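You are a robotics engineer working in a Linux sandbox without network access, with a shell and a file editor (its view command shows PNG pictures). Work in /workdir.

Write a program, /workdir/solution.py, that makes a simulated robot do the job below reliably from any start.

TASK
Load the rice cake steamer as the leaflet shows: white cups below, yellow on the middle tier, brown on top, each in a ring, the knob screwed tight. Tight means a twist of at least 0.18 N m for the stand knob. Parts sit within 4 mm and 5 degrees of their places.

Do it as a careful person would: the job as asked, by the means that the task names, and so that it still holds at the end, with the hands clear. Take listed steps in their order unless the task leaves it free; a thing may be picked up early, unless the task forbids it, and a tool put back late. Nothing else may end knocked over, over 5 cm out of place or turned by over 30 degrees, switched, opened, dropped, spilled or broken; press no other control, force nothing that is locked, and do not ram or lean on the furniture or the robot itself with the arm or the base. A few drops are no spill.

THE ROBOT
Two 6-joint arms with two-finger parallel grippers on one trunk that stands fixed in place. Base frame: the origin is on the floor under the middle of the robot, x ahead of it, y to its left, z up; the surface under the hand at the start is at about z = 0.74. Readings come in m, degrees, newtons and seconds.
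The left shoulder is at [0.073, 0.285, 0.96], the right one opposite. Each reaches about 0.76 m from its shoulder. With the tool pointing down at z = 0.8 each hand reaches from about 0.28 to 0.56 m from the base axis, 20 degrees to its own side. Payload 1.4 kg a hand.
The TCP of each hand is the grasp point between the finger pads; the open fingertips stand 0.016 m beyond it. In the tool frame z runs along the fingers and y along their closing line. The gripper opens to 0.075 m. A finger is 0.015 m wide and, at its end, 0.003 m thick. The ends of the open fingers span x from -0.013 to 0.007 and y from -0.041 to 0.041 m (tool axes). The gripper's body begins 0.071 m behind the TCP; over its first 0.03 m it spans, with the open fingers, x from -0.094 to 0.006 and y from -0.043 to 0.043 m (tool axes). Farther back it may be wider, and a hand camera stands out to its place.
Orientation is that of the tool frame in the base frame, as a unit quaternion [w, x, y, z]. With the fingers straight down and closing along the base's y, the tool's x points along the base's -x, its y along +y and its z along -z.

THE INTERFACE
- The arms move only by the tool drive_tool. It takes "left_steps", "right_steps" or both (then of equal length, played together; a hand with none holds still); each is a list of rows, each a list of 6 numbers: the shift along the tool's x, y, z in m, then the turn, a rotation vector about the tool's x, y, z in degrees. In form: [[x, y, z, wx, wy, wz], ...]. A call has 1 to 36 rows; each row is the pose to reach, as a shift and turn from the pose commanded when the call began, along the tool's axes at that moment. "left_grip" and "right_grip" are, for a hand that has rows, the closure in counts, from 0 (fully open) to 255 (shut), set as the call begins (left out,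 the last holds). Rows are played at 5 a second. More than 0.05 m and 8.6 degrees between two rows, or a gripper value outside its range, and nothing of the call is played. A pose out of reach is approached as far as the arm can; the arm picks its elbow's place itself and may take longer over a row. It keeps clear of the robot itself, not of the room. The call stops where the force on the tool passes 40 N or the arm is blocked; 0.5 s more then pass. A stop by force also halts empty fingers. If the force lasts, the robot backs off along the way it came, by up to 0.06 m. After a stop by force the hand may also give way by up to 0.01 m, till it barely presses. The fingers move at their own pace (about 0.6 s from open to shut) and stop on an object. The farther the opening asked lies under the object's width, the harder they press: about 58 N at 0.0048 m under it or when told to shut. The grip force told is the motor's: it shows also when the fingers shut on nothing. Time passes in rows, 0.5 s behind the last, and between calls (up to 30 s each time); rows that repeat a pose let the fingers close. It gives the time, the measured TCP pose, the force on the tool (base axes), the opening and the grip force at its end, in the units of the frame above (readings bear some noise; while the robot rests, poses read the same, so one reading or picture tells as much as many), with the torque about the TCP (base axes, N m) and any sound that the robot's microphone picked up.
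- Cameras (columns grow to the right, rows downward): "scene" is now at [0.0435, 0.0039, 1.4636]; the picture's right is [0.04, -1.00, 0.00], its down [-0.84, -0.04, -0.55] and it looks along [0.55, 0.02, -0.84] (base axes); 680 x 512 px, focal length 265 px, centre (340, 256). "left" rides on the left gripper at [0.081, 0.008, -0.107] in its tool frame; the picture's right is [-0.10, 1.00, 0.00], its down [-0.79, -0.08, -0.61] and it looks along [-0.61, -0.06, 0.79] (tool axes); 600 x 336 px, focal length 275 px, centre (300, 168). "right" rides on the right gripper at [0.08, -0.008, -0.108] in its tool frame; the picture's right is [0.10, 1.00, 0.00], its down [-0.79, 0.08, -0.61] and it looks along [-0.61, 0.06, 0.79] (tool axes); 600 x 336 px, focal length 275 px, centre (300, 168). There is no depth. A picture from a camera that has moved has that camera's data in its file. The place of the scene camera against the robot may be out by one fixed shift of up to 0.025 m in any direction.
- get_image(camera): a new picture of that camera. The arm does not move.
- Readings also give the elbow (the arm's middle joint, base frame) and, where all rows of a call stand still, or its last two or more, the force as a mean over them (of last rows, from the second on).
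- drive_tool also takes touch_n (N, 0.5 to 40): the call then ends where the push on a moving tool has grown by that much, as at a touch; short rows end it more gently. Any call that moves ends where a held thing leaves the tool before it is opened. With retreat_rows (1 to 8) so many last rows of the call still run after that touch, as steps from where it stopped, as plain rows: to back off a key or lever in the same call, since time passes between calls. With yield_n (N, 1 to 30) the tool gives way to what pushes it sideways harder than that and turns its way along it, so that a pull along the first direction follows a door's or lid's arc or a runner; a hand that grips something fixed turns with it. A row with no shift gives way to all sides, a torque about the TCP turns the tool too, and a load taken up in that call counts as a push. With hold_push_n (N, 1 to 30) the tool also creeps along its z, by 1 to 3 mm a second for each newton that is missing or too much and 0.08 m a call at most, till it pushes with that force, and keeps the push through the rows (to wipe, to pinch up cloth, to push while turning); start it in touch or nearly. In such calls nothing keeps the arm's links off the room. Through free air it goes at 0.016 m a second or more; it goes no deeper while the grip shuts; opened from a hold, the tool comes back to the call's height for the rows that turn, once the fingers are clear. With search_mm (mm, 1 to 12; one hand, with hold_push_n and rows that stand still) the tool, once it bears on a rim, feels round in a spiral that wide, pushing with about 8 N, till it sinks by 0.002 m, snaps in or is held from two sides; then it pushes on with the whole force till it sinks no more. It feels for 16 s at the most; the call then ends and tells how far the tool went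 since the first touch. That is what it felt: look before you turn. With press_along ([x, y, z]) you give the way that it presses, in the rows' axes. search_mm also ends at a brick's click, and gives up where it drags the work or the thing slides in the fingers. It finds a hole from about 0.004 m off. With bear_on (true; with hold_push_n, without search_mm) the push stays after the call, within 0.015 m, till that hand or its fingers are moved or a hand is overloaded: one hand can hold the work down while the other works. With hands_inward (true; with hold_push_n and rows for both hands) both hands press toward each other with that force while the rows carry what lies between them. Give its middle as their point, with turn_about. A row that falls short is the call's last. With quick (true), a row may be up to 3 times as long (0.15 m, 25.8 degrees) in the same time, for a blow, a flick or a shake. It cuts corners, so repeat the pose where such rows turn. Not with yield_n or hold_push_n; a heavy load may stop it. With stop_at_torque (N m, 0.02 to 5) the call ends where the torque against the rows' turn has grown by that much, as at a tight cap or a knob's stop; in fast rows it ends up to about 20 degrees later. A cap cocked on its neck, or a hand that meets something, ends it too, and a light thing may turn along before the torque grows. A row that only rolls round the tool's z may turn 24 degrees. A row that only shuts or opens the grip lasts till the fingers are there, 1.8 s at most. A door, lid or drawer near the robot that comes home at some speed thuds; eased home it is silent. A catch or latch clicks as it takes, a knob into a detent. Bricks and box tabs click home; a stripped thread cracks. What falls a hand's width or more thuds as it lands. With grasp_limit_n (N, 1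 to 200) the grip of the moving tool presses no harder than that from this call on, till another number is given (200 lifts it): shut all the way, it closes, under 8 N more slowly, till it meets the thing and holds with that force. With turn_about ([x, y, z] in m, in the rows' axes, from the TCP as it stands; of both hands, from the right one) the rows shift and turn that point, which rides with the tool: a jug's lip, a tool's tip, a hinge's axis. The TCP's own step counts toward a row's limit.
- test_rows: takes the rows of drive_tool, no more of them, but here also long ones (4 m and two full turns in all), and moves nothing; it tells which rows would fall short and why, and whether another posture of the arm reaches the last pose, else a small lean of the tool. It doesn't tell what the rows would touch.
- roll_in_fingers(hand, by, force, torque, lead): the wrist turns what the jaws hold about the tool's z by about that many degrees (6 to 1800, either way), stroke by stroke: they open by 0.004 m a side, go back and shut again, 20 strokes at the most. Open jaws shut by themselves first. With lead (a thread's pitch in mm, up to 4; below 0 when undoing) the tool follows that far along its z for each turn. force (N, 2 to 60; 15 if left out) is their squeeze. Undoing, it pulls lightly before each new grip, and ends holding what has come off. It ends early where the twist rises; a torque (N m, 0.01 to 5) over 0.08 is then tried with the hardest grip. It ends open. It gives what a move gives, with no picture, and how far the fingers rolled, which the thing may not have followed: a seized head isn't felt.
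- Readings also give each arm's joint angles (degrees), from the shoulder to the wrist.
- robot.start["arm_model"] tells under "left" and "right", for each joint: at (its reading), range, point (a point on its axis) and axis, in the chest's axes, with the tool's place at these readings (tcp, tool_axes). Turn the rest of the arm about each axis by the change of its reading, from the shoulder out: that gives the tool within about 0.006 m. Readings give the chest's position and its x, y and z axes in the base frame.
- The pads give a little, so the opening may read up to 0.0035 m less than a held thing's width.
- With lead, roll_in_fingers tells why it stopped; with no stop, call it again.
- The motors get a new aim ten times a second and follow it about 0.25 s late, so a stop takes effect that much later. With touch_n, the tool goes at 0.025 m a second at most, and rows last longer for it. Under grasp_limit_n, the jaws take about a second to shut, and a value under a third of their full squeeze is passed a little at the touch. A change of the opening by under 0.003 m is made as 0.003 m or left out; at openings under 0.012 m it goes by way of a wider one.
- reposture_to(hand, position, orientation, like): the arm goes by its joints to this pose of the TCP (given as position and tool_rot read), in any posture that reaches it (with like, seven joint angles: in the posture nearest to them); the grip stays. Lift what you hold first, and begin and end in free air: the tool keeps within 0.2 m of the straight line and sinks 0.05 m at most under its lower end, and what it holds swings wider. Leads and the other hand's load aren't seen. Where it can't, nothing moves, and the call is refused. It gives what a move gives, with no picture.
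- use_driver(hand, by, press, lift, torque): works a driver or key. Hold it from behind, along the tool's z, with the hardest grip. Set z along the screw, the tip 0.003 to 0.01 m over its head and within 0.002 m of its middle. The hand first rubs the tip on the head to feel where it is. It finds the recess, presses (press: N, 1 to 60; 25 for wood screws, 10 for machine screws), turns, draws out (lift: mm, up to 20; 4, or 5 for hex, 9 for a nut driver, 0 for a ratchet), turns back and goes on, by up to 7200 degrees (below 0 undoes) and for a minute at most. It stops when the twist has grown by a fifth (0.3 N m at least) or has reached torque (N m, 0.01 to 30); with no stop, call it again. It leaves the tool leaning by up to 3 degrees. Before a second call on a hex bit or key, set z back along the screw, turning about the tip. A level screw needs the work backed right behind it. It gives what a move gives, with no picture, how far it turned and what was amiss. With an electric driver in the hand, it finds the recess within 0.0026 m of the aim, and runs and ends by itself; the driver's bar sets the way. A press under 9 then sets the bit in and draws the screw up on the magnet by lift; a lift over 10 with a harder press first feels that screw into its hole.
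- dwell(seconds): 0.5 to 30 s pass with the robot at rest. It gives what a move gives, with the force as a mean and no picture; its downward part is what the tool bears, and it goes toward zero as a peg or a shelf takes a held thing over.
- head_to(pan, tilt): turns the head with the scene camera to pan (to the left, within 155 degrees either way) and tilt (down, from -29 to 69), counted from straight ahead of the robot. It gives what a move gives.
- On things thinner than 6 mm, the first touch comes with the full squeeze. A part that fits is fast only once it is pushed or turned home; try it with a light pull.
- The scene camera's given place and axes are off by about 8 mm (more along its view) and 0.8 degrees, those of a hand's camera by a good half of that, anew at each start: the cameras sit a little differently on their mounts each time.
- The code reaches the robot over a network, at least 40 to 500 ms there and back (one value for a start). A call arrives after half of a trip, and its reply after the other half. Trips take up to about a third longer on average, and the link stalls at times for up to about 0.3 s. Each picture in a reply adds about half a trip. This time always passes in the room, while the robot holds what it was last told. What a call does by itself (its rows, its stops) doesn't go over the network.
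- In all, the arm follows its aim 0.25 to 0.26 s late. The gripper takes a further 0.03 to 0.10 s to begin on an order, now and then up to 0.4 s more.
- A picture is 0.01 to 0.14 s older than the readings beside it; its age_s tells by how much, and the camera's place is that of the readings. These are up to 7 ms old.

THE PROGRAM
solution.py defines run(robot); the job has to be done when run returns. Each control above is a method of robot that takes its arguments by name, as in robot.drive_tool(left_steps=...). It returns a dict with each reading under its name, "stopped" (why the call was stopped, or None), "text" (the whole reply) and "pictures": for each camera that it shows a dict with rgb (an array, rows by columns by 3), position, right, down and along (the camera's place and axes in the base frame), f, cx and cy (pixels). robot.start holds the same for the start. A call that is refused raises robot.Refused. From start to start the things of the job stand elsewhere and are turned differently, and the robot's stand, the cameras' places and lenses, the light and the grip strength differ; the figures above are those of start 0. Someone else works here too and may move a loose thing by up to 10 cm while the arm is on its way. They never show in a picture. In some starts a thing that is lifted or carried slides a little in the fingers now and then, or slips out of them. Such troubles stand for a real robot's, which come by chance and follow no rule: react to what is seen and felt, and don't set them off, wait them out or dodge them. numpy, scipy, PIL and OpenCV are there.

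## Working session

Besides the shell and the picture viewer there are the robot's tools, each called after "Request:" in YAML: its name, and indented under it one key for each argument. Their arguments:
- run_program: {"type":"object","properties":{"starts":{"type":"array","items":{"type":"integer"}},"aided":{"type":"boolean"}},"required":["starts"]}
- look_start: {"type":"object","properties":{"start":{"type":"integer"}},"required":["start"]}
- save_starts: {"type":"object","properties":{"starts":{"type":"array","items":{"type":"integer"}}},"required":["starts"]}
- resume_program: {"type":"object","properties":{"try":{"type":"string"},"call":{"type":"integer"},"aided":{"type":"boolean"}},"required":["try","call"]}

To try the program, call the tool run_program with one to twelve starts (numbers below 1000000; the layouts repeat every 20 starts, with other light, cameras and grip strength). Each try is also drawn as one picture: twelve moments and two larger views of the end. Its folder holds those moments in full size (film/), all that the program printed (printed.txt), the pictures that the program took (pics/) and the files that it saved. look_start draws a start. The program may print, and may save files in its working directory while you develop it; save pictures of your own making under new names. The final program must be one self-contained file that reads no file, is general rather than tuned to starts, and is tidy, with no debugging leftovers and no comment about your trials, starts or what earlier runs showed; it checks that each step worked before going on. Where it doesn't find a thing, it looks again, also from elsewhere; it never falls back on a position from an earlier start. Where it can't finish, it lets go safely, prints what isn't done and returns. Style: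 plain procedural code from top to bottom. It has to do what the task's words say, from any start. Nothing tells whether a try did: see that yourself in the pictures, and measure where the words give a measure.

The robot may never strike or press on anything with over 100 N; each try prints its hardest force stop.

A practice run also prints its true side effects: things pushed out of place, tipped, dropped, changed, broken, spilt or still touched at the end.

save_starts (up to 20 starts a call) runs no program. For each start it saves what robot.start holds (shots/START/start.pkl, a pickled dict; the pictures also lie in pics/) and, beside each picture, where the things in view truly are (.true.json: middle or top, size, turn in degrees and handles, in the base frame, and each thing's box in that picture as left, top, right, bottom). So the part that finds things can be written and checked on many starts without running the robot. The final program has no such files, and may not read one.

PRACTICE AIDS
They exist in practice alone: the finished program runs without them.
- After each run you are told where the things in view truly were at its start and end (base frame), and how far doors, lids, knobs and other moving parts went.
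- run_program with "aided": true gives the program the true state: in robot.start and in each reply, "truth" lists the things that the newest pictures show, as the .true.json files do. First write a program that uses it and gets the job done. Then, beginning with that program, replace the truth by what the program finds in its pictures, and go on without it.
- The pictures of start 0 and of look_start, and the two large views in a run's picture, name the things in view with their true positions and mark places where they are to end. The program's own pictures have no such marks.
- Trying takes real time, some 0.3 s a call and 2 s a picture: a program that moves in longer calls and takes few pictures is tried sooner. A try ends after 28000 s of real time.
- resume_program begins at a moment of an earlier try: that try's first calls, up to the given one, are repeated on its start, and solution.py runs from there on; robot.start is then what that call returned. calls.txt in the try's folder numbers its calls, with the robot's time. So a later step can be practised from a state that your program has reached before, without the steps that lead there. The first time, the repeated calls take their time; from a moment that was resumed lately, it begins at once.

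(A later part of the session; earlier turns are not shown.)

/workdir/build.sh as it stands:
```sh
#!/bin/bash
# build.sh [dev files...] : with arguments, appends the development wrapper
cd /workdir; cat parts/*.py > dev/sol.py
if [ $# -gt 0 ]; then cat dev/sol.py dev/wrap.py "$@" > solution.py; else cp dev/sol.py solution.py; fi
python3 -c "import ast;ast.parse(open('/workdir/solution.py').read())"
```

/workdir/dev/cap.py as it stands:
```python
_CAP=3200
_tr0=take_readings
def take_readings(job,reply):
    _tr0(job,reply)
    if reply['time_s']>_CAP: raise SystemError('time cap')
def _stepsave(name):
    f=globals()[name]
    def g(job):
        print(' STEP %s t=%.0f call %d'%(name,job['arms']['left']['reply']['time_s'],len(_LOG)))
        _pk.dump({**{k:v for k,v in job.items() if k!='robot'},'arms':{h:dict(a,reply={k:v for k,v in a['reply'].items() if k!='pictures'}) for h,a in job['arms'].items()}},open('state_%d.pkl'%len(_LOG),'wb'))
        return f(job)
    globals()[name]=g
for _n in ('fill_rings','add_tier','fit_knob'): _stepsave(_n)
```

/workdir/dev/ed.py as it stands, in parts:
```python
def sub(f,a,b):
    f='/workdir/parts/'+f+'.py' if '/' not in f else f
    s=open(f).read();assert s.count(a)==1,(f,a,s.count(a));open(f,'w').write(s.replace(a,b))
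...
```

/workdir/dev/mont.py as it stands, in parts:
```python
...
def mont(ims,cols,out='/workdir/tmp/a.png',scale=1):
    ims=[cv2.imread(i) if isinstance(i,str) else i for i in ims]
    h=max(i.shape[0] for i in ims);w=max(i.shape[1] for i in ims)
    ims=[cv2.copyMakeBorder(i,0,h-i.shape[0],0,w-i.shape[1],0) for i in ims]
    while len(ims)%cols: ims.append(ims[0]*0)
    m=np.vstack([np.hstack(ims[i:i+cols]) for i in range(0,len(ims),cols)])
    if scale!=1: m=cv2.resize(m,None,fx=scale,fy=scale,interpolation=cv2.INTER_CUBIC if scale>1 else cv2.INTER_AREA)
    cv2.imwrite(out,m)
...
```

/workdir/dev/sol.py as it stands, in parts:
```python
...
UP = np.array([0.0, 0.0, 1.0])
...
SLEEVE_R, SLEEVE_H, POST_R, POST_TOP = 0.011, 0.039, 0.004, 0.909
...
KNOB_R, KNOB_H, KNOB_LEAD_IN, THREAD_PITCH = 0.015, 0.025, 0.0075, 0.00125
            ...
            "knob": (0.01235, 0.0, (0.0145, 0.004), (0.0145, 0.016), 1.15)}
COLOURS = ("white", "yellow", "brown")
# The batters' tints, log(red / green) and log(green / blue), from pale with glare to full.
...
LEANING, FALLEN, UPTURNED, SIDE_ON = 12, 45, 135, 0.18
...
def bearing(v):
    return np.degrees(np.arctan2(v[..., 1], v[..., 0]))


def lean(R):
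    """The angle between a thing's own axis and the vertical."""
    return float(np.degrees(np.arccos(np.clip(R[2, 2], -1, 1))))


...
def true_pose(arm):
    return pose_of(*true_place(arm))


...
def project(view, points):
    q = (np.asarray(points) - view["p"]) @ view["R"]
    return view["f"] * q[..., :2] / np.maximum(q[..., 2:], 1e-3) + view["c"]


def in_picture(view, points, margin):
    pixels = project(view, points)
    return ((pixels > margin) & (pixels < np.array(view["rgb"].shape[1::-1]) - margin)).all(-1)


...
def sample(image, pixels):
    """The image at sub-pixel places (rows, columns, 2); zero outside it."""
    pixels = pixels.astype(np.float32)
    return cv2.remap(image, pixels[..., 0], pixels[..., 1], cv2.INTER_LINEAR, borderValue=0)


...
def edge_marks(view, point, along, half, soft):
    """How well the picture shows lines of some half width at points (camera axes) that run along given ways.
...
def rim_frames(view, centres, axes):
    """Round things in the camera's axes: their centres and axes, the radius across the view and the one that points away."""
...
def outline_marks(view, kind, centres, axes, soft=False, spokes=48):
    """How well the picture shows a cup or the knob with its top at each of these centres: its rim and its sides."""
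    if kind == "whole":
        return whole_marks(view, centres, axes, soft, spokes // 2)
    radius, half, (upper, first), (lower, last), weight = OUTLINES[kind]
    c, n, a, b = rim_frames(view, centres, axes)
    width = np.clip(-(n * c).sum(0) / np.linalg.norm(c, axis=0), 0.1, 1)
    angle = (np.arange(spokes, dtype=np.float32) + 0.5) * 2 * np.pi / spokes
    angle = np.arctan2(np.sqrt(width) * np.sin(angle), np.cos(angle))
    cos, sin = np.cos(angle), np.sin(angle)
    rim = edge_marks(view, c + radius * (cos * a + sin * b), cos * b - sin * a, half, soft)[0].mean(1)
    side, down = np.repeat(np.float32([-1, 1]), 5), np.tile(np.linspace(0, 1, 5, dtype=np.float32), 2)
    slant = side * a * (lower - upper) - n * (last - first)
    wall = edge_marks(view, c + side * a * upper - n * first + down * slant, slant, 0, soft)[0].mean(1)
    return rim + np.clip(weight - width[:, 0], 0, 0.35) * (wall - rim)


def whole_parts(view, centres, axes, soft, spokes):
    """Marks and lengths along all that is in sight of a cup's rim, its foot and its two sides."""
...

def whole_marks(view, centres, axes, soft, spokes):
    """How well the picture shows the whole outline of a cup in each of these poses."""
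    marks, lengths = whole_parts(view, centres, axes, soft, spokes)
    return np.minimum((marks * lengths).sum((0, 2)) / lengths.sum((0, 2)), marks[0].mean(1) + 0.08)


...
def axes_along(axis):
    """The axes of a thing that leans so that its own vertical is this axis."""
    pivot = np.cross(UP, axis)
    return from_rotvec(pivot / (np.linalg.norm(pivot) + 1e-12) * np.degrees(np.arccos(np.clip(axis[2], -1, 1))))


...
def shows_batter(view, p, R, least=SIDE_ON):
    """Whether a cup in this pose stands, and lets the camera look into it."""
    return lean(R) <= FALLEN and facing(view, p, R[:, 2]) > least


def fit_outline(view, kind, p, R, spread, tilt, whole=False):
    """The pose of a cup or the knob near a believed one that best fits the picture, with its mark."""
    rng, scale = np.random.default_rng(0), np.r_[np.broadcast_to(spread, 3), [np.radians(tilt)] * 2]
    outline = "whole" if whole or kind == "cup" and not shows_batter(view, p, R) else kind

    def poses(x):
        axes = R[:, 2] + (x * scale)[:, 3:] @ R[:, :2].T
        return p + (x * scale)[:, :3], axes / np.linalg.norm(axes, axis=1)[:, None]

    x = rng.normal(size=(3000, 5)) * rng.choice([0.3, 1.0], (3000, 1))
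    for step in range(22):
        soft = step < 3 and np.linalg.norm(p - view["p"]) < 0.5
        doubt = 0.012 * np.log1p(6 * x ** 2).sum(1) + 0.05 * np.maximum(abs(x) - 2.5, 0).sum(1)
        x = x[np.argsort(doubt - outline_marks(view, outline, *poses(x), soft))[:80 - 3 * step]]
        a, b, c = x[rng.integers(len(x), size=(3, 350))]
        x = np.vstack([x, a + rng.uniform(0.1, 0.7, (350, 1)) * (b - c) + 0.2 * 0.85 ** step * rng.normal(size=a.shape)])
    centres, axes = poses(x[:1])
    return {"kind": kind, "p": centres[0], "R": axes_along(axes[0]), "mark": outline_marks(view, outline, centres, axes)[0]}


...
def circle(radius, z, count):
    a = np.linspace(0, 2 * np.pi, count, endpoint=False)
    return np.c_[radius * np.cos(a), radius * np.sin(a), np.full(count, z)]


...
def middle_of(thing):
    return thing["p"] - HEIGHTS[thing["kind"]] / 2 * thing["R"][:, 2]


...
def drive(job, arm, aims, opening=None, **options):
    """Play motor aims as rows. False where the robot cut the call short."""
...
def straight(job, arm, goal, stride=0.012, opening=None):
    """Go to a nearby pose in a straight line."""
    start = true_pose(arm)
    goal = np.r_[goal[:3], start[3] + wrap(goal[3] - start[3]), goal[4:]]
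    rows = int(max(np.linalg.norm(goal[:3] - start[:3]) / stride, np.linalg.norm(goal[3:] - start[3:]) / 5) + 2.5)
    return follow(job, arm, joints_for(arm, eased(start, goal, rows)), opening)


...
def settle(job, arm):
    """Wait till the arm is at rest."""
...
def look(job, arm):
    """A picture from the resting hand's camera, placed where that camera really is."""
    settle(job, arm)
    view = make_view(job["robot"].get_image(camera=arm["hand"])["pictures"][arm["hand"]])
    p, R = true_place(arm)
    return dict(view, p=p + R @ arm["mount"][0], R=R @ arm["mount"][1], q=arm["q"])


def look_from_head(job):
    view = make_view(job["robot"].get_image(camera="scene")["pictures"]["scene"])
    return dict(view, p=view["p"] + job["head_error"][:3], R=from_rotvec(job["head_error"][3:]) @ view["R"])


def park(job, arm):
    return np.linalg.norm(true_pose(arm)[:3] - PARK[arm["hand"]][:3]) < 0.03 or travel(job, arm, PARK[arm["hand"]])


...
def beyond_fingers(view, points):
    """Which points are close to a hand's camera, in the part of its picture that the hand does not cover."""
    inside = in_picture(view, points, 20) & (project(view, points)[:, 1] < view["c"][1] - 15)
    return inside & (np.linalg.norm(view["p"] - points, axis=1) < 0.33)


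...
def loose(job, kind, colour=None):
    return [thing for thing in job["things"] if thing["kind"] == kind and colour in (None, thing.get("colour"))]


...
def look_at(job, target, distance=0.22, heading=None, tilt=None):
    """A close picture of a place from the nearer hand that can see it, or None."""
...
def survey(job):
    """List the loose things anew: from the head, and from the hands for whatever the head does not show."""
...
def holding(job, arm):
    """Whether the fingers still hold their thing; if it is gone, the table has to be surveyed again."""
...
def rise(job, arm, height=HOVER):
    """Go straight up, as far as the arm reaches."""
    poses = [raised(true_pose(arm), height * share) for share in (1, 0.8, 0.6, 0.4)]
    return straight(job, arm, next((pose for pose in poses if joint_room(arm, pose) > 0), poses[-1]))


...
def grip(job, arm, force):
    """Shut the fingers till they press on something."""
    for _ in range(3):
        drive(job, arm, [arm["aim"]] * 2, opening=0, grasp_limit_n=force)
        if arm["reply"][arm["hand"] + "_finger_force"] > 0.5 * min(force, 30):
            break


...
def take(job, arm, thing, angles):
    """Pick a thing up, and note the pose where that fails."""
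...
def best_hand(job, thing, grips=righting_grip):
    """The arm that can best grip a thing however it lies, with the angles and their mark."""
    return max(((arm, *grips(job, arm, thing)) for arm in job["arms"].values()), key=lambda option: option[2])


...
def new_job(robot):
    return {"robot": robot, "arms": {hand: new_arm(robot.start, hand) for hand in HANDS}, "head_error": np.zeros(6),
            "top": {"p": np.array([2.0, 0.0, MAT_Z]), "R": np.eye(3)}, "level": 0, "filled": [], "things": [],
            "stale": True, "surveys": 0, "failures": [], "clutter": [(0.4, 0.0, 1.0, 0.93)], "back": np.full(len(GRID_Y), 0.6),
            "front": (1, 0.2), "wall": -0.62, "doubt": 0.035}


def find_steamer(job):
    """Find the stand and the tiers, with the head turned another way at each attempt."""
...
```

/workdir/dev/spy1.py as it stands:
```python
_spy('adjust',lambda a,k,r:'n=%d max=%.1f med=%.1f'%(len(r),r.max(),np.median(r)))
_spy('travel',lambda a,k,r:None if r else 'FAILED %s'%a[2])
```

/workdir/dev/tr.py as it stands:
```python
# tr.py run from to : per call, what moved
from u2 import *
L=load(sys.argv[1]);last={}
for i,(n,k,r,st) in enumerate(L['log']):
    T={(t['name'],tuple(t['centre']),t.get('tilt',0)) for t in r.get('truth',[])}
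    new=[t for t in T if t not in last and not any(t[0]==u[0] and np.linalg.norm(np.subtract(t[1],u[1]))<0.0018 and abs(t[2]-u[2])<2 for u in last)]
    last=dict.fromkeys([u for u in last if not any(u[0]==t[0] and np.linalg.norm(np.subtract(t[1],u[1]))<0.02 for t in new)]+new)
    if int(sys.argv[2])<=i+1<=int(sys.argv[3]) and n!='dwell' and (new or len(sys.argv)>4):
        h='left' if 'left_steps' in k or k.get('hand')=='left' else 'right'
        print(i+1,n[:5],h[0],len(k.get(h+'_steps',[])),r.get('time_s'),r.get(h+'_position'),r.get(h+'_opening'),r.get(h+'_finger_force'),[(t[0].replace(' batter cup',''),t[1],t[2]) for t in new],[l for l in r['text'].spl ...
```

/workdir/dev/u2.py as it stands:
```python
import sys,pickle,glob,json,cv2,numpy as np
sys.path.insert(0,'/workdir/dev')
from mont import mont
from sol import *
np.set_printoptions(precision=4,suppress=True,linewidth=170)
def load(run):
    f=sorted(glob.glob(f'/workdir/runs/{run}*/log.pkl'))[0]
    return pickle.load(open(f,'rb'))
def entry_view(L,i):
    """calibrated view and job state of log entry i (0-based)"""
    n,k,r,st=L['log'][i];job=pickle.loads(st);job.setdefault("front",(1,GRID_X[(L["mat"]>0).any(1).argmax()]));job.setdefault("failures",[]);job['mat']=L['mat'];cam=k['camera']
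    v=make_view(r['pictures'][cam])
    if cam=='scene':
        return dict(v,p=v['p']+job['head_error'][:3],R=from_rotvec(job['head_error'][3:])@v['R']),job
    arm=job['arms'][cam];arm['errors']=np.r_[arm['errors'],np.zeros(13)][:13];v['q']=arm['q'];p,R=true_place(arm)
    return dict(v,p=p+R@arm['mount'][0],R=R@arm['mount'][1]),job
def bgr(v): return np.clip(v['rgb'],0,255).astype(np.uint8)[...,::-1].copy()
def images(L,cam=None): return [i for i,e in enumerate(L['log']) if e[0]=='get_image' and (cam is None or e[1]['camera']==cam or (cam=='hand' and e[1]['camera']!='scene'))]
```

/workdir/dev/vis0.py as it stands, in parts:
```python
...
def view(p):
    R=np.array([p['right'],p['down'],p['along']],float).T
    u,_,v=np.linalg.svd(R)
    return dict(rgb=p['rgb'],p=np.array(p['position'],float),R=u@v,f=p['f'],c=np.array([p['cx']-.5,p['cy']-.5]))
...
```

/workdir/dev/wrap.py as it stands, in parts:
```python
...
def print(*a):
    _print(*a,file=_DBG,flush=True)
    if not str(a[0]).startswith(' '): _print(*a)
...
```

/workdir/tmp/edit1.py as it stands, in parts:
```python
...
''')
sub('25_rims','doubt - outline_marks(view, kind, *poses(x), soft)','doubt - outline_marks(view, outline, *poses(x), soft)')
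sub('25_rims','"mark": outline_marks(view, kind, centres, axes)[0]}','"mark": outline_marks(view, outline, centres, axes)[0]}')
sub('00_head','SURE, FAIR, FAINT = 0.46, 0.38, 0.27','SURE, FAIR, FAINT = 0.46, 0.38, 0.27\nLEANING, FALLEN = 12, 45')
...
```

```bash
cd /workdir; cat > dev/e17.py <<'EOF'
_CAP=900
def _tk(arm): return [(t['centre'],t['tilt']) for t in arm['reply'].get('truth',[]) if 'knob' in t['name']]
def dev_main(robot):
    job=new_job(robot)
    print('cal',find_steamer(job));survey(job)
    for h,move in ((0,0),(0.03,0),(0,1),(0.06,0),(0.04,1),(0.1,0),(0.1,1)):
        if job['stale']: survey(job)
        if not loose(job,'knob'): print('knob lost');break
        knob=loose(job,'knob')[0]
        arm,angles,mark=best_hand(job,knob)
        if not take(job,arm,knob,angles): print('no take');continue
        if h: rise(job,arm,h)
        if move:
            g=true_pose(arm)+[0.0,-0.05,0.02,0,0,0]
            straight(job,arm,g,opening=0.04)
        else: drive(job,arm,[arm['aim']]*4,opening=0.04)
        grip(job,arm,30);holding(job,arm)
        drive(job,arm,[arm['aim']]*3,opening=0.075)
        look(job,arm);settle(job,arm)
        T=_tk(arm);print('drop',h,move,len(_LOG),T)
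        if T and T[0][1]>30:
            for hd in (-60,0,60):
                look_at(job,np.array(T[0][0]),0.2,hd,-10);print(' pic',len(_LOG))
            for a in job['arms'].values(): park(job,a)
            look_from_head(job);print(' head',len(_LOG))
            break
EOF
./build.sh dev/spy1.py dev/spy2.py dev/cap.py dev/e17.py
```

```text
(no output)
```

Request:
run_program:
  starts: [22,47,33,51]
  aided: true

```text
start 22: the program ran to its end; ended at 149 s after 75 calls; force stops 0; side effects: none; picture: runs/040_start22/film.png
truly, at the start (base frame, m): steamer stand middle [0.365, 0.053, 0.829], turned -90.0 degrees; white batter cup middle [0.232, -0.249, 0.764], turned -62.0 degrees; white batter cup middle [0.224, 0.08, 0.764], turned -98.0 degrees; white batter cup middle [0.44, -0.172, 0.764], turned 90.0 degrees; white batter cup middle [0.446, -0.275, 0.764], turned -169.0 degrees; steamer tier middle [0.42, 0.253, 0.771], turned -70.0 degrees; yellow batter cup middle [0.472, -0.363, 0.764], turned -91.0 degrees; yellow batter cup middle [0.345, -0.332, 0.764], turned 90.0 degrees; yellow batter cup middle [0.344, -0.404, 0.754], turned 22.0 degrees; yellow batter cup middle [0.348, -0.228, 0.764], turned 132.0 degrees; steamer tier middle [0.27, 0.388, 0.771], turned -50.0 degrees; brown batter cup middle [0.213, -0.367, 0.764], turned -13.0 degrees; brown batter cup middle [0.316, -0.118, 0.764], turned 178.0 degrees; brown batter cup middle [0.47, -0.093, 0.764], turned 175.0 degrees; brown batter cup middle [0.21, -0.167, 0.764], turned -144.0 degrees; stand knob middle [0.236, 0.182, 0.762], turned -102.0 degrees
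truly, at the end (base frame, m): steamer stand middle [0.365, 0.053, 0.829], turned -90.0 degrees; white batter cup middle [0.232, -0.249, 0.764], turned -62.0 degrees; white batter cup middle [0.224, 0.08, 0.764], turned -98.0 degrees; white batter cup middle [0.44, -0.172, 0.764], turned 90.0 degrees; white batter cup middle [0.446, -0.275, 0.764], turned -169.0 degrees; steamer tier middle [0.42, 0.253, 0.771], turned -70.0 degrees; yellow batter cup middle [0.472, -0.363, 0.764], turned -91.0 degrees; yellow batter cup middle [0.345, -0.332, 0.764], turned 90.0 degrees; yellow batter cup middle [0.344, -0.404, 0.754], turned 22.0 degrees; yellow batter cup middle [0.348, -0.228, 0.764], turned 132.0 degrees; steamer tier middle [0.27, 0.388, 0.771], turned -50.0 degrees; brown batter cup middle [0.213, -0.367, 0.764], turned -13.0 degrees; brown batter cup middle [0.316, -0.118, 0.764], turned 178.0 degrees; brown batter cup middle [0.47, -0.093, 0.764], turned 175.0 degrees; brown batter cup middle [0.21, -0.167, 0.764], turned -144.0 degrees; stand knob middle [0.243, 0.151, 0.764], turned -146.0 degrees
cal True
no take
drop 0.03 0 64 [([0.243, 0.151, 0.764], 82)]

start 47: the program ran to its end; ended at 311 s after 173 calls; force stops 0; side effects: none; picture: runs/040_start47/film.png
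truly, at the start (base frame, m): steamer stand middle [0.418, 0.158, 0.829], turned -90.0 degrees; white batter cup middle [0.302, -0.147, 0.764], turned 90.0 degrees; white batter cup middle [0.256, 0.081, 0.764], turned -1.0 degrees; white batter cup middle [0.492, -0.068, 0.764], turned 90.0 degrees; white batter cup middle [0.492, -0.148, 0.764], turned 90.0 degrees; steamer tier middle [0.474, 0.357, 0.771], turned -70.0 degrees; yellow batter cup middle [0.474, -0.236, 0.764], turned -161.0 degrees; yellow batter cup middle [0.397, -0.227, 0.764], turned 90.0 degrees; yellow batter cup middle [0.397, -0.067, 0.764], turned 90.0 degrees; yellow batter cup middle [0.397, -0.147, 0.764], turned 90.0 degrees; steamer tier middle [0.324, 0.493, 0.771], turned -50.0 degrees; brown batter cup middle [0.276, -0.219, 0.764], turned -139.0 degrees; brown batter cup middle [0.255, 0.162, 0.764], turned 141.0 degrees; brown batter cup middle [0.492, 0.012, 0.764], turned 90.0 degrees; brown batter cup middle [0.283, -0.075, 0.764], turned -5.0 degrees; stand knob middle [0.256, 0.332, 0.762], turned -179.0 degrees
truly, at the end (base frame, m): steamer stand middle [0.418, 0.158, 0.829], turned -90.0 degrees; white batter cup middle [0.302, -0.147, 0.764], turned 90.0 degrees; white batter cup middle [0.256, 0.081, 0.764], turned -1.0 degrees; white batter cup middle [0.492, -0.068, 0.764], turned 90.0 degrees; white batter cup middle [0.492, -0.148, 0.764], turned 90.0 degrees; steamer tier middle [0.474, 0.357, 0.771], turned -70.0 degrees; yellow batter cup middle [0.474, -0.236, 0.764], turned -161.0 degrees; yellow batter cup middle [0.397, -0.227, 0.764], turned 90.0 degrees; yellow batter cup middle [0.397, -0.067, 0.764], turned 90.0 degrees; yellow batter cup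 middle [0.397, -0.147, 0.764], turned 90.0 degrees; steamer tier middle [0.324, 0.493, 0.771], turned -50.0 degrees; brown batter cup middle [0.276, -0.219, 0.764], turned -139.0 degrees; brown batter cup middle [0.255, 0.162, 0.764], turned 141.0 degrees; brown batter cup middle [0.492, 0.012, 0.764], turned 90.0 degrees; brown batter cup middle [0.283, -0.075, 0.764], turned -5.0 degrees; stand knob middle [0.272, 0.331, 0.762], turned 175.0 degrees
cal True
drop 0 0 58 [([0.259, 0.333, 0.762], 0)]
drop 0.03 0 77 [([0.261, 0.335, 0.762], 0)]
drop 0 1 97 [([0.263, 0.334, 0.762], 0)]
drop 0.06 0 116 [([0.265, 0.334, 0.762], 0)]
drop 0.04 1 135 [([0.268, 0.332, 0.762], 0)]
drop 0.1 0 154 [([0.269, 0.332, 0.762], 0)]
drop 0.1 1 173 [([0.272, 0.331, 0.762], 0)]

start 33: the program ran to its end; ended at 309 s after 175 calls; force stops 0; side effects: none; picture: runs/040_start33/film.png
truly, at the start (base frame, m): steamer stand middle [0.415, 0.103, 0.829], turned -90.0 degrees; white batter cup middle [0.325, -0.214, 0.764], turned -162.0 degrees; white batter cup middle [0.353, -0.039, 0.764], turned -111.0 degrees; white batter cup middle [0.5, -0.132, 0.764], turned 161.0 degrees; white batter cup middle [0.252, -0.2, 0.764], turned 163.0 degrees; steamer tier middle [0.47, 0.303, 0.771], turned -70.0 degrees; yellow batter cup middle [0.53, -0.271, 0.764], turned 12.0 degrees; yellow batter cup middle [0.436, -0.252, 0.764], turned -33.0 degrees; yellow batter cup middle [0.421, -0.349, 0.754], turned 73.0 degrees; yellow batter cup middle [0.395, -0.178, 0.764], turned -78.0 degrees; steamer tier middle [0.32, 0.438, 0.771], turned -50.0 degrees; brown batter cup middle [0.249, -0.294, 0.764], turned 107.0 degrees; brown batter cup middle [0.29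, 0.188, 0.764], turned -104.0 degrees; brown batter cup middle [0.542, -0.049, 0.764], turned -37.0 degrees; brown batter cup middle [0.3, -0.122, 0.764], turned 90.0 degrees; stand knob middle [0.284, 0.262, 0.762], turned 138.0 degrees
truly, at the end (base frame, m): steamer stand middle [0.415, 0.103, 0.829], turned -90.0 degrees; white batter cup middle [0.325, -0.214, 0.764], turned -162.0 degrees; white batter cup middle [0.353, -0.039, 0.764], turned -111.0 degrees; white batter cup middle [0.5, -0.132, 0.764], turned 161.0 degrees; white batter cup middle [0.252, -0.2, 0.764], turned 163.0 degrees; steamer tier middle [0.47, 0.303, 0.771], turned -70.0 degrees; yellow batter cup middle [0.53, -0.271, 0.764], turned 12.0 degrees; yellow batter cup middle [0.436, -0.252, 0.764], turned -32.0 degrees; yellow batter cup middle [0.421, -0.349, 0.754], turned 73.0 degrees; yellow batter cup middle [0.395, -0.178, 0.764], turned -78.0 degrees; steamer tier middle [0.32, 0.438, 0.771], turned -50.0 degrees; brown batter cup middle [0.249, -0.294, 0.764], turned 107.0 degrees; brown batter cup middle [0.29, 0.188, 0.764], turned -104.0 degrees; brown batter cup middle [0.542, -0.049, 0.764], turned -37.0 degrees; brown batter cup middle [0.3, -0.122, 0.764], turned 90.0 degrees; stand knob middle [0.299, 0.257, 0.762], turned 139.0 degrees
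cal True
drop 0 0 59 [([0.286, 0.262, 0.762], 0)]
drop 0.03 0 80 [([0.288, 0.261, 0.762], 0)]
drop 0 1 99 [([0.29, 0.261, 0.762], 0)]
drop 0.06 0 118 [([0.292, 0.26, 0.762], 0)]
drop 0.04 1 137 [([0.296, 0.258, 0.762], 0)]
drop 0.1 0 156 [([0.297, 0.258, 0.762], 0)]
drop 0.1 1 175 [([0.299, 0.257, 0.762], 0)]

start 51: the program ran to its end; ended at 125 s after 68 calls; force stops 0; side effects: none; picture: runs/040_start51/film.png
truly, at the start (base frame, m): steamer stand middle [0.378, 0.058, 0.829], turned 5.0 degrees; white batter cup middle [0.23, -0.235, 0.764], turned -84.0 degrees; white batter cup middle [0.253, -0.069, 0.764], turned 91.0 degrees; white batter cup middle [0.418, -0.169, 0.764], turned 167.0 degrees; white batter cup middle [0.485, -0.224, 0.764], turned -85.0 degrees; steamer tier middle [0.415, 0.28, 0.771], turned -69.0 degrees; yellow batter cup middle [0.472, -0.297, 0.764], turned 88.0 degrees; yellow batter cup middle [0.354, -0.306, 0.764], turned 91.0 degrees; yellow batter cup middle [0.35, -0.146, 0.764], turned 91.0 degrees; yellow batter cup middle [0.352, -0.226, 0.764], turned 91.0 degrees; steamer tier middle [0.262, 0.412, 0.771], turned -49.0 degrees; brown batter cup middle [0.259, -0.309, 0.764], turned 91.0 degrees; brown batter cup middle [0.216, 0.063, 0.764], turned -149.0 degrees; brown batter cup middle [0.443, -0.064, 0.764], turned 91.0 degrees; brown batter cup middle [0.201, -0.167, 0.764], turned 10.0 degrees; stand knob middle [0.258, 0.205, 0.762], turned -124.0 degrees
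truly, at the end (base frame, m): steamer stand middle [0.378, 0.058, 0.829], turned 5.0 degrees; white batter cup middle [0.23, -0.235, 0.764], turned -84.0 degrees; white batter cup middle [0.253, -0.069, 0.764], turned 91.0 degrees; white batter cup middle [0.418, -0.169, 0.764], turned 167.0 degrees; white batter cup middle [0.485, -0.224, 0.764], turned -85.0 degrees; steamer tier middle [0.415, 0.28, 0.771], turned -69.0 degrees; yellow batter cup middle [0.472, -0.297, 0.764], turned 88.0 degrees; yellow batter cup middle [0.354, -0.306, 0.764], turned 91.0 degrees; yellow batter cup middle [0.35, -0.146, 0.764], turned 91.0 degrees; yellow batter cup middle [0.352, -0.226, 0.764], turned 91.0 degrees; steamer tier middle [0.262, 0.412, 0.771], turned -49.0 degrees; brown batter cup middle [0.259, -0.309, 0.764], turned 91.0 degrees; brown batter cup middle [0.216, 0.063, 0.764], turned -149.0 degrees; brown batter cup middle [0.443, -0.064, 0.764], turned 91.0 degrees; brown batter cup middle [0.201, -0.167, 0.764], turned 10.0 degrees; stand knob middle [0.324, 0.194, 0.762], turned -42.0 degrees
cal True
drop 0 0 57 [([0.324, 0.194, 0.762], 180)]
```

```bash
cd /workdir; for s in 22 51; do echo == $s; cat runs/040_start$s/debug.txt | cut -c1-200 | tail -n +4 | head -40; done; cd dev; python3 tr.py 040_start22 43 75; python3 tr.py 040_start51 43 75; cat t69.py mont.py
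```

```text
== 22
  [40] notice fresh [(None, array([0.235, 0.18 ]))] missing [] (2.8s)
  [40] survey True n=15 missing [] (2.8s)
  [40] righting_grip left [0.235 0.18  0.775] lean 0 -> [-78.   5.  -0.] 0.95 (0.0s)
  [40] righting_grip right [0.235 0.18  0.775] lean 0 -> [84. 10.  0.] 0.95 (0.0s)
  [41] drive_tool None ["right hand out of reach, approached as far as the arm can: row 21 (row 21: the arm would meet the robot's body; short by 0.005 m and 0.0 degrees)"]
  [41] travel FAILED [ 0.2346  0.1765  0.8125 83.9833  9.9114  0.0966] (0.1s)
  [41] take FAILED (0.1s)
no take
  [41] righting_grip left [0.235 0.18  0.775] lean 0 -> [-78.   5.  -0.] 0.95 (0.1s)
  [41] righting_grip right [0.235 0.18  0.775] lean 0 -> [-24. -15.  -0.] 0.68 (0.0s)
  [48] see_again  True 0.43 [ 0.3  0.6 -0.9] lean 3.9
  [51] see_again  True 0.46 [ 0.1 -0.1 -0.4] lean 3.1
  [51] trim True n=0 from [-0.2 -0.2] z 0.0 to [-0.2 -0.2]
drop 0.03 0 64 [([0.243, 0.151, 0.764], 82)]
 pic 67
 pic 70
 pic 73
 head 75
== 51
  [40] notice fresh [(None, array([0.257, 0.204]))] missing [] (2.8s)
  [40] survey True n=15 missing [] (2.8s)
  [40] righting_grip left [0.257 0.204 0.775] lean 0 -> [-60.   5.   0.] 0.96 (0.1s)
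  [40] righting_grip right [0.257 0.204 0.775] lean 0 -> [66. 20. -0.] 0.89 (0.0s)
  [44] see_again  True 0.44 [-0.9  0.5 -0.7] lean 2.0
  [47] see_again  True 0.44 [-0.5  1.9  0.8] lean 3.3
  [47] trim True n=0 from [0.7 0.3] z 0.0 to [0.7 0.3]
drop 0 0 57 [([0.324, 0.194, 0.762], 180)]
 pic 60
 pic 63
 pic 66
 head 68
55 drive l 8 115.6 [0.2313, 0.1866, 0.8128] 0.0281 31.8 [('stand knob', (0.236, 0.182, 0.808), 0)] []
56 drive l 7 117.8 [0.2309, 0.1871, 0.8425] 0.0281 31.6 [('stand knob', (0.235, 0.183, 0.838), 0)] []
57 drive l 4 119.6 [0.2312, 0.187, 0.8427] 0.0401 0.1 [('stand knob', (0.243, 0.151, 0.764), 82)] []
51 drive l 8 97.3 [0.2566, 0.2112, 0.8124] 0.0282 25.6 [('stand knob', (0.258, 0.206, 0.808), 0)] []
52 drive l 4 99.1 [0.2567, 0.2112, 0.8125] 0.0403 0.1 [('stand knob', (0.324, 0.194, 0.762), 180)] []
from u2 import *
from plot import grid
L=load(sys.argv[1]);ims=[]
for c in map(int,sys.argv[2:]):
    while L['log'][c-1][0]!='get_image': c+=1
    v,job=entry_view(L,c-1);im=bgr(v)
    if im.shape[0]>400: im=cv2.resize(im[40:420],(600,336))
    cv2.putText(im,'%d'%c,(5,15),0,0.5,(0,255,255));ims.append(im)
grid(ims,3)
import sys,cv2,numpy as np
def mont(ims,cols,out='/workdir/tmp/a.png',scale=1):
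    ims=[cv2.imread(i) if isinstance(i,str) else i for i in ims]
    h=max(i.shape[0] for i in ims);w=max(i.shape[1] for i in ims)
    ims=[cv2.copyMakeBorder(i,0,h-i.shape[0],0,w-i.shape[1],0) for i in ims]
    while len(ims)%cols: ims.append(ims[0]*0)
    m=np.vstack([np.hstack(ims[i:i+cols]) for i in range(0,len(ims),cols)])
    if scale!=1: m=cv2.resize(m,None,fx=scale,fy=scale,interpolation=cv2.INTER_CUBIC if scale>1 else cv2.INTER_AREA)
    cv2.imwrite(out,m)
if __name__=='__main__': mont(sys.argv[4:],int(sys.argv[2]),sys.argv[1],float(sys.argv[3]))
```

```bash
cd /workdir/dev; cat > t81.py <<'EOF'
from u2 import *
ims=[]
for run,calls in (('040_start22',(48,51,64,67,70,73,75)),('040_start51',(44,47,57,60,63,66,68))):
    L=load(run)
    for c in calls:
        while L['log'][c-1][0]!='get_image': c+=1
        v,job=entry_view(L,c-1);im=bgr(v)
        T=[t for t in L['log'][c-2][2]['truth'] if 'knob' in t['name']] or T
        u=project(v,np.array(T[0]['centre']));half=int(v['f']*0.035/np.linalg.norm(v['p']-T[0]['centre']))+1
        crop=cv2.getRectSubPix(im,(2*half,2*half),tuple(map(float,u)))
        ims.append(cv2.resize(crop,(220,220),interpolation=cv2.INTER_CUBIC))
mont(ims,7)
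EOF
python3 t81.py
```

```text
(no output)
```

View /workdir/tmp/a.png

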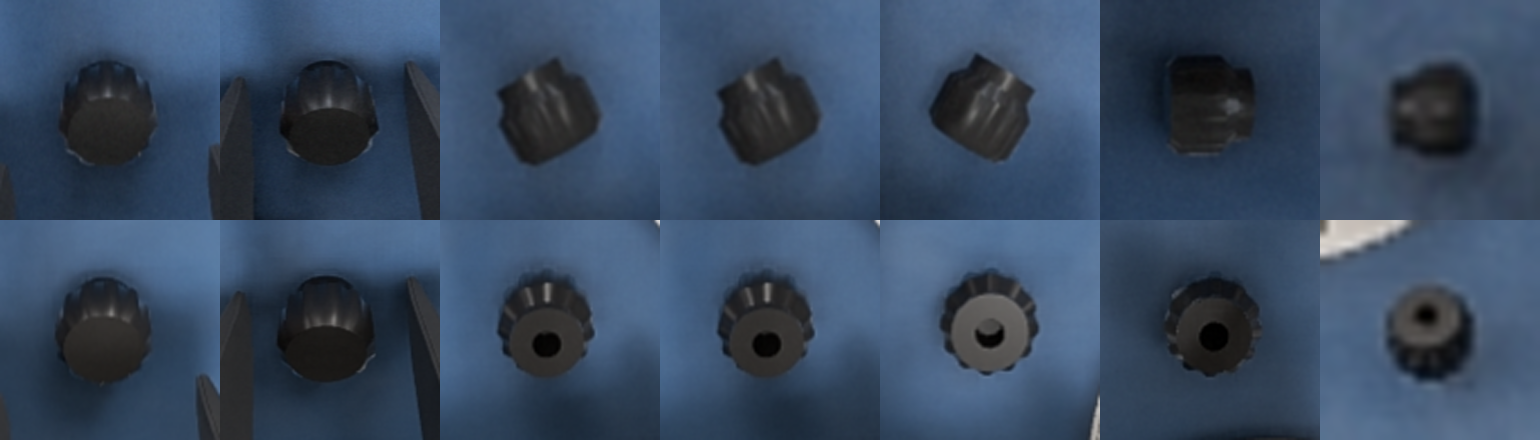

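```bash
cd /workdir; cp -r parts tmp/parts_run039; cat dev/ed.py; cat > /tmp/e.py <<'EOF'
import sys
sys.path.insert(0,'/workdir/dev'); from ed import *
sub('00_head','''COLOURS = (''','''KNOB_DEPTHS = np.linspace(0, KNOB_H, 14)
KNOB_RADII = np.interp(KNOB_DEPTHS, [0, 0.003, 0.016, 0.02], [0.01235, 0.0147, 0.0147, 0.0105])
COLOURS = (''')
sub('25_rims','''    if kind == "whole":
        return whole_marks(view, centres, axes, soft, spokes // 2)
''','')
sub('25_rims','''def whole_marks(view, centres, axes, soft, spokes):
    """How well the picture shows the whole outline of a cup in each of these poses."""
    marks, lengths = whole_parts(view, centres, axes, soft, spokes)
''','''def whole_knob(view, centres, axes, soft, spokes):
    """How well the picture shows the knob's silhouette, and its flat top or its hub and bore, whichever is in sight."""
    c, n, a, b = rim_frames(view, centres - KNOB_H / 2 * axes, axes)
    sight, angle = c / np.linalg.norm(c, axis=0), np.linspace(0, 2 * np.pi, 2 * spokes, endpoint=False, dtype=np.float32)
    away, along, cos, sin, reach = (n * sight).sum(0), np.cross(sight, a, axis=0), np.cos(angle), np.sin(angle), 0
    for radius, depth in zip(KNOB_RADII.tolist(), KNOB_DEPTHS.tolist()):
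        thin, offset = np.maximum(radius * abs(away), 0.0012), (KNOB_H / 2 - depth) * (n * along).sum(0)
        square, half = (cos / radius) ** 2 + (sin / thin) ** 2, offset * sin / thin ** 2
        root = half ** 2 - square * ((offset / thin) ** 2 - 1)
        reach = np.maximum(reach, (root > 0) * (half + np.sqrt(abs(root))) / square)
    outline = c + reach * (cos * a + sin * along)
    silhouette = edge_marks(view, outline, np.roll(outline, 1, 2) - np.roll(outline, -1, 2), 0, soft)[0].mean(1)
    end = [edge_marks(view, c - np.sign(away) * KNOB_H / 2 * n + radius * (cos * a + sin * b), cos * b - sin * a, 0, soft)[0].mean(1)
           for radius in (np.where(away > 0, KNOB_RADII[-1], KNOB_RADII[0]), POST_R)]
    return silhouette + 0.3 * abs(away[:, 0]) * (end[0] + np.sign(away[:, 0]) * end[1] - silhouette)


def whole_marks(view, kind, centres, axes, soft=False, spokes=24):
    """How well the picture shows the whole outline of a cup or the knob in each of these poses."""
    if kind == "knob":
        return whole_knob(view, centres, axes, soft, spokes)
    marks, lengths = whole_parts(view, centres, axes, soft, spokes)
''')
sub('25_rims','''    outline = "whole" if whole or kind == "cup" and not shows_batter(view, p, R) else kind
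''','''    marks = whole_marks if whole or lean(R) > FALLEN or kind == "cup" and not shows_batter(view, p, R) else outline_marks
''')
sub('25_rims','outline_marks(view, outline, *poses(x), soft)','marks(view, kind, *poses(x), soft)')
sub('25_rims','outline_marks(view, outline, centres, axes)[0]','marks(view, kind, centres, axes)[0]')
EOF
python3 /tmp/e.py; ./build.sh; cd dev; cat > t82.py <<'EOF'
from u2 import *
import time
ims=[]
for run,calls in (('040_start22',(48,51,64,67,70,73)),('040_start51',(44,47,57,60,63,66))):
    L=load(run)
    for c in calls:
        while L['log'][c-1][0]!='get_image': c+=1
        v,job=entry_view(L,c-1);im=bgr(v)
        T=[t for t in L['log'][c-2][2]['truth'] if 'knob' in t['name']] or T
        mid=np.array(T[0]['centre']);res=[];t0=time.time()
        for ax in [UP,-UP+[0.01,0,0]]+list(circle(0.99,0.14,8)):
            m=np.r_[mid[:2],0.7625 if abs(ax[2])>0.9 else 0.764]
            f=fit_outline(v,'knob',m+KNOB_H/2*ax,axes_along(ax),0.003,4 if abs(ax[2])>0.9 else 12,True)
            res.append((round(float(f['mark']),2),int(lean(f['R'])),int(bearing(f['R'][:,2])),((middle_of(f)-mid)*1000).round(1)))
        print(run,c,T[0]['tilt'],'%.1fs'%(time.time()-t0),'up',res[0],'down',res[1],'side',*sorted(res[2:],key=lambda r:-r[0])[:3])
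EOF
python3 t82.py
```

```text
def sub(f,a,b):
    f='/workdir/parts/'+f+'.py' if '/' not in f else f
    s=open(f).read();assert s.count(a)==1,(f,a,s.count(a));open(f,'w').write(s.replace(a,b))
def cut(f,a,b,new):
    """replace from a up to (not including) b; b=None: to the end"""
    f='/workdir/parts/'+f+'.py';s=open(f).read();assert s.count(a)==1,(f,a,s.count(a));i=s.index(a)
    j=len(s) if b is None else s.index(b,i+1);open(f,'w').write(s[:i]+new+s[j:])
040_start22 48 0 1.0s up (0.42, 1, 66, array([-1. , -0.3,  0.1])) down (0.39, 178, -2, array([-0.7, -2.8,  0.2])) side (0.36, 79, 90, array([-0.6, -2.9,  0.6])) (0.35, 80, -90, array([-0.5, -0.4,  1.4])) (0.31, 93, 0, array([-1.2, -1.5,  4.5]))
040_start22 51 0 1.0s up (0.43, 1, -97, array([-0.4, -0.8, -0.4])) down (0.35, 178, 57, array([ 0.2, -1.6,  0.8])) side (0.38, 77, 93, array([-0.9, -1.3,  1.7])) (0.38, 81, -91, array([-0.7, -0.6,  0.3])) (0.33, 79, -59, array([-1.2,  0.2,  1.3]))
040_start22 67 82 1.1s up (0.29, 0, 0, array([-1.4,  0.2, -1.7])) down (0.34, 171, 2, array([-2.5, -0.6, -1.6])) side (0.51, 63, -72, array([-1.8, -0.2, -3.8])) (0.49, 84, -76, array([-1.4, -0.1,  0.1])) (0.4, 88, 31, array([-2.2, -0.6,  1.3]))
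040_start22 67 82 1.0s up (0.29, 0, 0, array([-1.4,  0.2, -1.7])) down (0.34, 171, 2, array([-2.5, -0.6, -1.6])) side (0.51, 63, -72, array([-1.8, -0.2, -3.8])) (0.49, 84, -76, array([-1.4, -0.1,  0.1])) (0.4, 88, 31, array([-2.2, -0.6,  1.3]))
040_start22 70 82 1.1s up (0.29, 1, 44, array([-1.1, -2.7, -1.5])) down (0.32, 173, -4, array([-1.2, -2.3, -1.4])) side (0.46, 90, -75, array([-2.3,  0.3,  1.9])) (0.46, 90, -74, array([-2.2,  0.3,  1.7])) (0.35, 74, 28, array([-1.9, -1.5, -1.4]))
040_start22 73 82 1.1s up (0.3, 0, -70, array([-1.3, -0.4, -2.1])) down (0.28, 179, -140, array([-0.1,  0.1, -1.8])) side (0.43, 80, -75, array([-1.5, -0.8, -0.3])) (0.43, 80, -75, array([-1.5, -0.7, -0.6])) (0.34, 89, 17, array([-1.8, -1.2,  1.5]))
040_start51 44 0 1.0s up (0.43, 0, -95, array([-2.1, -0.2,  0.1])) down (0.38, 179, -168, array([-1. , -1.9,  0.8])) side (0.35, 78, 134, array([-0.3, -3.3, -2.1])) (0.35, 81, -84, array([-1.2,  0. ,  1.1])) (0.34, 82, -47, array([-2. ,  0. ,  1.6]))
040_start51 47 0 1.1s up (0.49, 1, -58, array([-1.7,  0.8,  0.1])) down (0.37, 179, 59, array([-1.6, -0.2,  1.3])) side (0.44, 81, -78, array([-1.4,  0.4, -0.3])) (0.42, 82, -53, array([-1.5,  1. ,  0.5])) (0.38, 79, 104, array([-1.8, -0.1,  1.8]))
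040_start51 60 180 1.1s up (0.45, 5, 3, array([-1.5, -0.3, -5.3])) down (0.67, 176, -84, array([-1.5,  0.2,  0.2])) side (0.51, 54, 99, array([-1.3, -1.8, -3.9])) (0.37, 77, 47, array([-3.3, -0.6,  0.9])) (0.35, 64, 175, array([ 1. ,  0.2, -2. ]))
040_start51 60 180 1.1s up (0.45, 5, 3, array([-1.5, -0.3, -5.3])) down (0.67, 176, -84, array([-1.5,  0.2,  0.2])) side (0.51, 54, 99, array([-1.3, -1.8, -3.9])) (0.37, 77, 47, array([-3.3, -0.6,  0.9])) (0.35, 64, 175, array([ 1. ,  0.2, -2. ]))
040_start51 63 180 1.1s up (0.31, 4, -1, array([-1.4,  0.4,  0.2])) down (0.61, 175, -15, array([-1.1,  0.4,  0.4])) side (0.32, 70, -177, array([ 1. ,  0.8, -0.8])) (0.29, 82, 83, array([-2.7,  0.5,  2.1])) (0.29, 76, 133, array([-0.3, -0.8,  0.5]))
040_start51 66 180 1.1s up (0.26, 0, -46, array([-1.5, -2.5,  0.4])) down (0.52, 176, 7, array([-0.7,  0.3,  0.5])) side (0.31, 96, 95, array([-1.2, -2.9,  4.4])) (0.28, 67, 5, array([-0.8, -1.5, -1. ])) (0.27, 77, -136, array([0.7, 1.6, 1.1]))
```

```bash
cd /workdir/dev; cat > t83.py <<'EOF'
# collect knob pictures (on the table, close) with truth
from u2 import *
import os
out=[]
for d in sorted(glob.glob('/workdir/runs/03[68]*')+glob.glob('/workdir/runs/04*')):
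    L=load(os.path.basename(d));T=None;n=0
    for i,(nm,k,r,st) in enumerate(L['log']):
        t=[t for t in r.get('truth',[]) if 'knob' in t['name']]
        if t: T=t[0]
        if nm=='get_image' and k['camera']!='scene' and T and i>44 and T['centre'][2]<0.78:
            v,job=entry_view(L,i);c=np.array(T['centre'])
            if np.linalg.norm(v['p']-c)<0.3 and beyond_fingers(v,c[None])[0] or np.linalg.norm(v['p']-c)<0.16 and in_picture(v,c,30):
                if T['tilt']<5:
                    if np.linalg.norm(v['p']-c)>0.22 or n>3: continue
                    n+=1
                v['rgb']=v['rgb'].astype(np.uint8);out.append((os.path.basename(d),i+1,v,T))
pickle.dump(out,open('/workdir/tmp/knobs.pkl','wb'));print(len(out),sum(o[3]['tilt']>5 for o in out))
EOF
time python3 t83.py
cat > t84.py <<'EOF'
from u2 import *
import sol
D=pickle.load(open('/workdir/tmp/knobs.pkl','rb'))
def variant(gap,scale,w):
  def whole_knob(view, centres, axes, soft, spokes):
    c, n, a, b = rim_frames(view, centres - KNOB_H / 2 * axes, axes)
    sight, angle = c / np.linalg.norm(c, axis=0), np.linspace(0, 2 * np.pi, 2 * spokes, endpoint=False, dtype=np.float32)
    away, along, cos, sin, reach = (n * sight).sum(0), np.cross(sight, a, axis=0), np.cos(angle), np.sin(angle), 0
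    for radius, depth in zip(KNOB_RADII.tolist(), KNOB_DEPTHS.tolist()):
        thin, offset = np.maximum(radius * abs(away), 0.0012), (KNOB_H / 2 - depth) * (n * along).sum(0)
        square, half = (cos / radius) ** 2 + (sin / thin) ** 2, offset * sin / thin ** 2
        root = half ** 2 - square * ((offset / thin) ** 2 - 1)
        reach = np.maximum(reach, (root > 0) * (half + np.sqrt(abs(root))) / square)
    if 'lg' not in view: view['lg']=np.log(view['rgb'].max(2)+8)
    def at(r):
        q=c+r*(cos*a+sin*along);return sample(view['lg'],np.moveaxis(view['f']*q[:2]/q[2],0,-1)+view['c'])
    g=gap*(2 if soft else 1)
    silhouette=np.tanh((at(reach+g)-at(reach-g))/scale).mean(1)
    end = [edge_marks(view, c - np.sign(away) * KNOB_H / 2 * n + radius * (cos * a + sin * b), cos * b - sin * a, 0, soft)[0].mean(1)
           for radius in (np.where(away > 0, KNOB_RADII[-1], KNOB_RADII[0]), POST_R)]
    return silhouette + w * abs(away[:, 0]) * (end[0] + np.sign(away[:, 0]) * end[1] - 0.25)
  return whole_knob
if len(sys.argv)>1: sol.whole_knob=variant(*map(float,sys.argv[1:4]))
M=[]
for run,c,v,T in [d for i,d in enumerate(D) if d[3]['tilt']>5 or i%3==0]:
    v=dict(v,rgb=v['rgb'].astype(np.float32));mid=np.array(T['centre']);res=[]
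    for ax in [UP,-UP+[0.01,0,0]]+list(circle(0.99,0.14,8)):
        m=np.r_[mid[:2],mid[2]+(0 if abs(ax[2])>0.9 else 0.0015)]
        f=fit_outline(v,'knob',m+KNOB_H/2*ax,axes_along(ax),0.003,4 if abs(ax[2])>0.9 else 9,True)
        res.append(f['mark'] if f['R'][:,2]@ax>0.9 else 0)
    r=np.array([res[0],res[1],max(res[2:])]);k=0 if T['tilt']<5 else 1 if T['tilt']>170 else 2
    M.append((k,r[k],r[k]-np.delete(r,k).max()))
M=np.array(M)
for k in range(3): print(sys.argv[1:],k,'mark',np.percentile(M[M[:,0]==k,1],[0,10,50]).round(2),'margin',np.sort(M[M[:,0]==k,2])[:8].round(2),np.median(M[M[:,0]==k,2]).round(2))
EOF
(python3 t84.py; python3 t84.py 0.0007 0.5 0.3) & (python3 t84.py 0.001 0.5 0.3;  python3 t84.py 0.0007 0.5 0.6); wait
```

```text
72 15
['0.001', '0.5', '0.3'] 0 mark [0.66 0.73 0.8 ] margin [-0.01  0.01  0.01  0.01  0.02  0.03  0.03  0.04] 0.04
['0.001', '0.5', '0.3'] 1 mark [0.87 0.89 0.99] margin [0.18 0.24 0.25] 0.24
['0.001', '0.5', '0.3'] 2 mark [0.51 0.56 0.75] margin [0.05 0.07 0.08 0.09 0.11 0.12 0.14 0.15] 0.13
[] 0 mark [0.42 0.46 0.51] margin [-0.01  0.01  0.01  0.02  0.02  0.03  0.03  0.04] 0.05
[] 1 mark [0.52 0.54 0.61] margin [0.17 0.23 0.29] 0.23
[] 2 mark [0.42 0.43 0.55] margin [0.14 0.15 0.15 0.16 0.16 0.18 0.2  0.22] 0.19
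['0.0007', '0.5', '0.6'] 0 mark [0.63 0.71 0.8 ] margin [0.02 0.02 0.02 0.04 0.04 0.05 0.06 0.07] 0.08
['0.0007', '0.5', '0.6'] 1 mark [1.   1.03 1.12] margin [0.46 0.47 0.49] 0.47
['0.0007', '0.5', '0.6'] 2 mark [0.45 0.49 0.69] margin [-0.01  0.02  0.02  0.05  0.15  0.17  0.21  0.22] 0.19
['0.0007', '0.5', '0.3'] 0 mark [0.57 0.66 0.74] margin [-0.    0.01  0.01  0.01  0.02  0.02  0.03  0.04] 0.04
['0.0007', '0.5', '0.3'] 1 mark [0.79 0.81 0.88] margin [0.18 0.19 0.2 ] 0.19
['0.0007', '0.5', '0.3'] 2 mark [0.45 0.47 0.65] margin [0.04 0.05 0.07 0.08 0.14 0.14 0.15 0.16] 0.15
real	0m3.563s
user	0m2.395s
sys	0m1.233s
```

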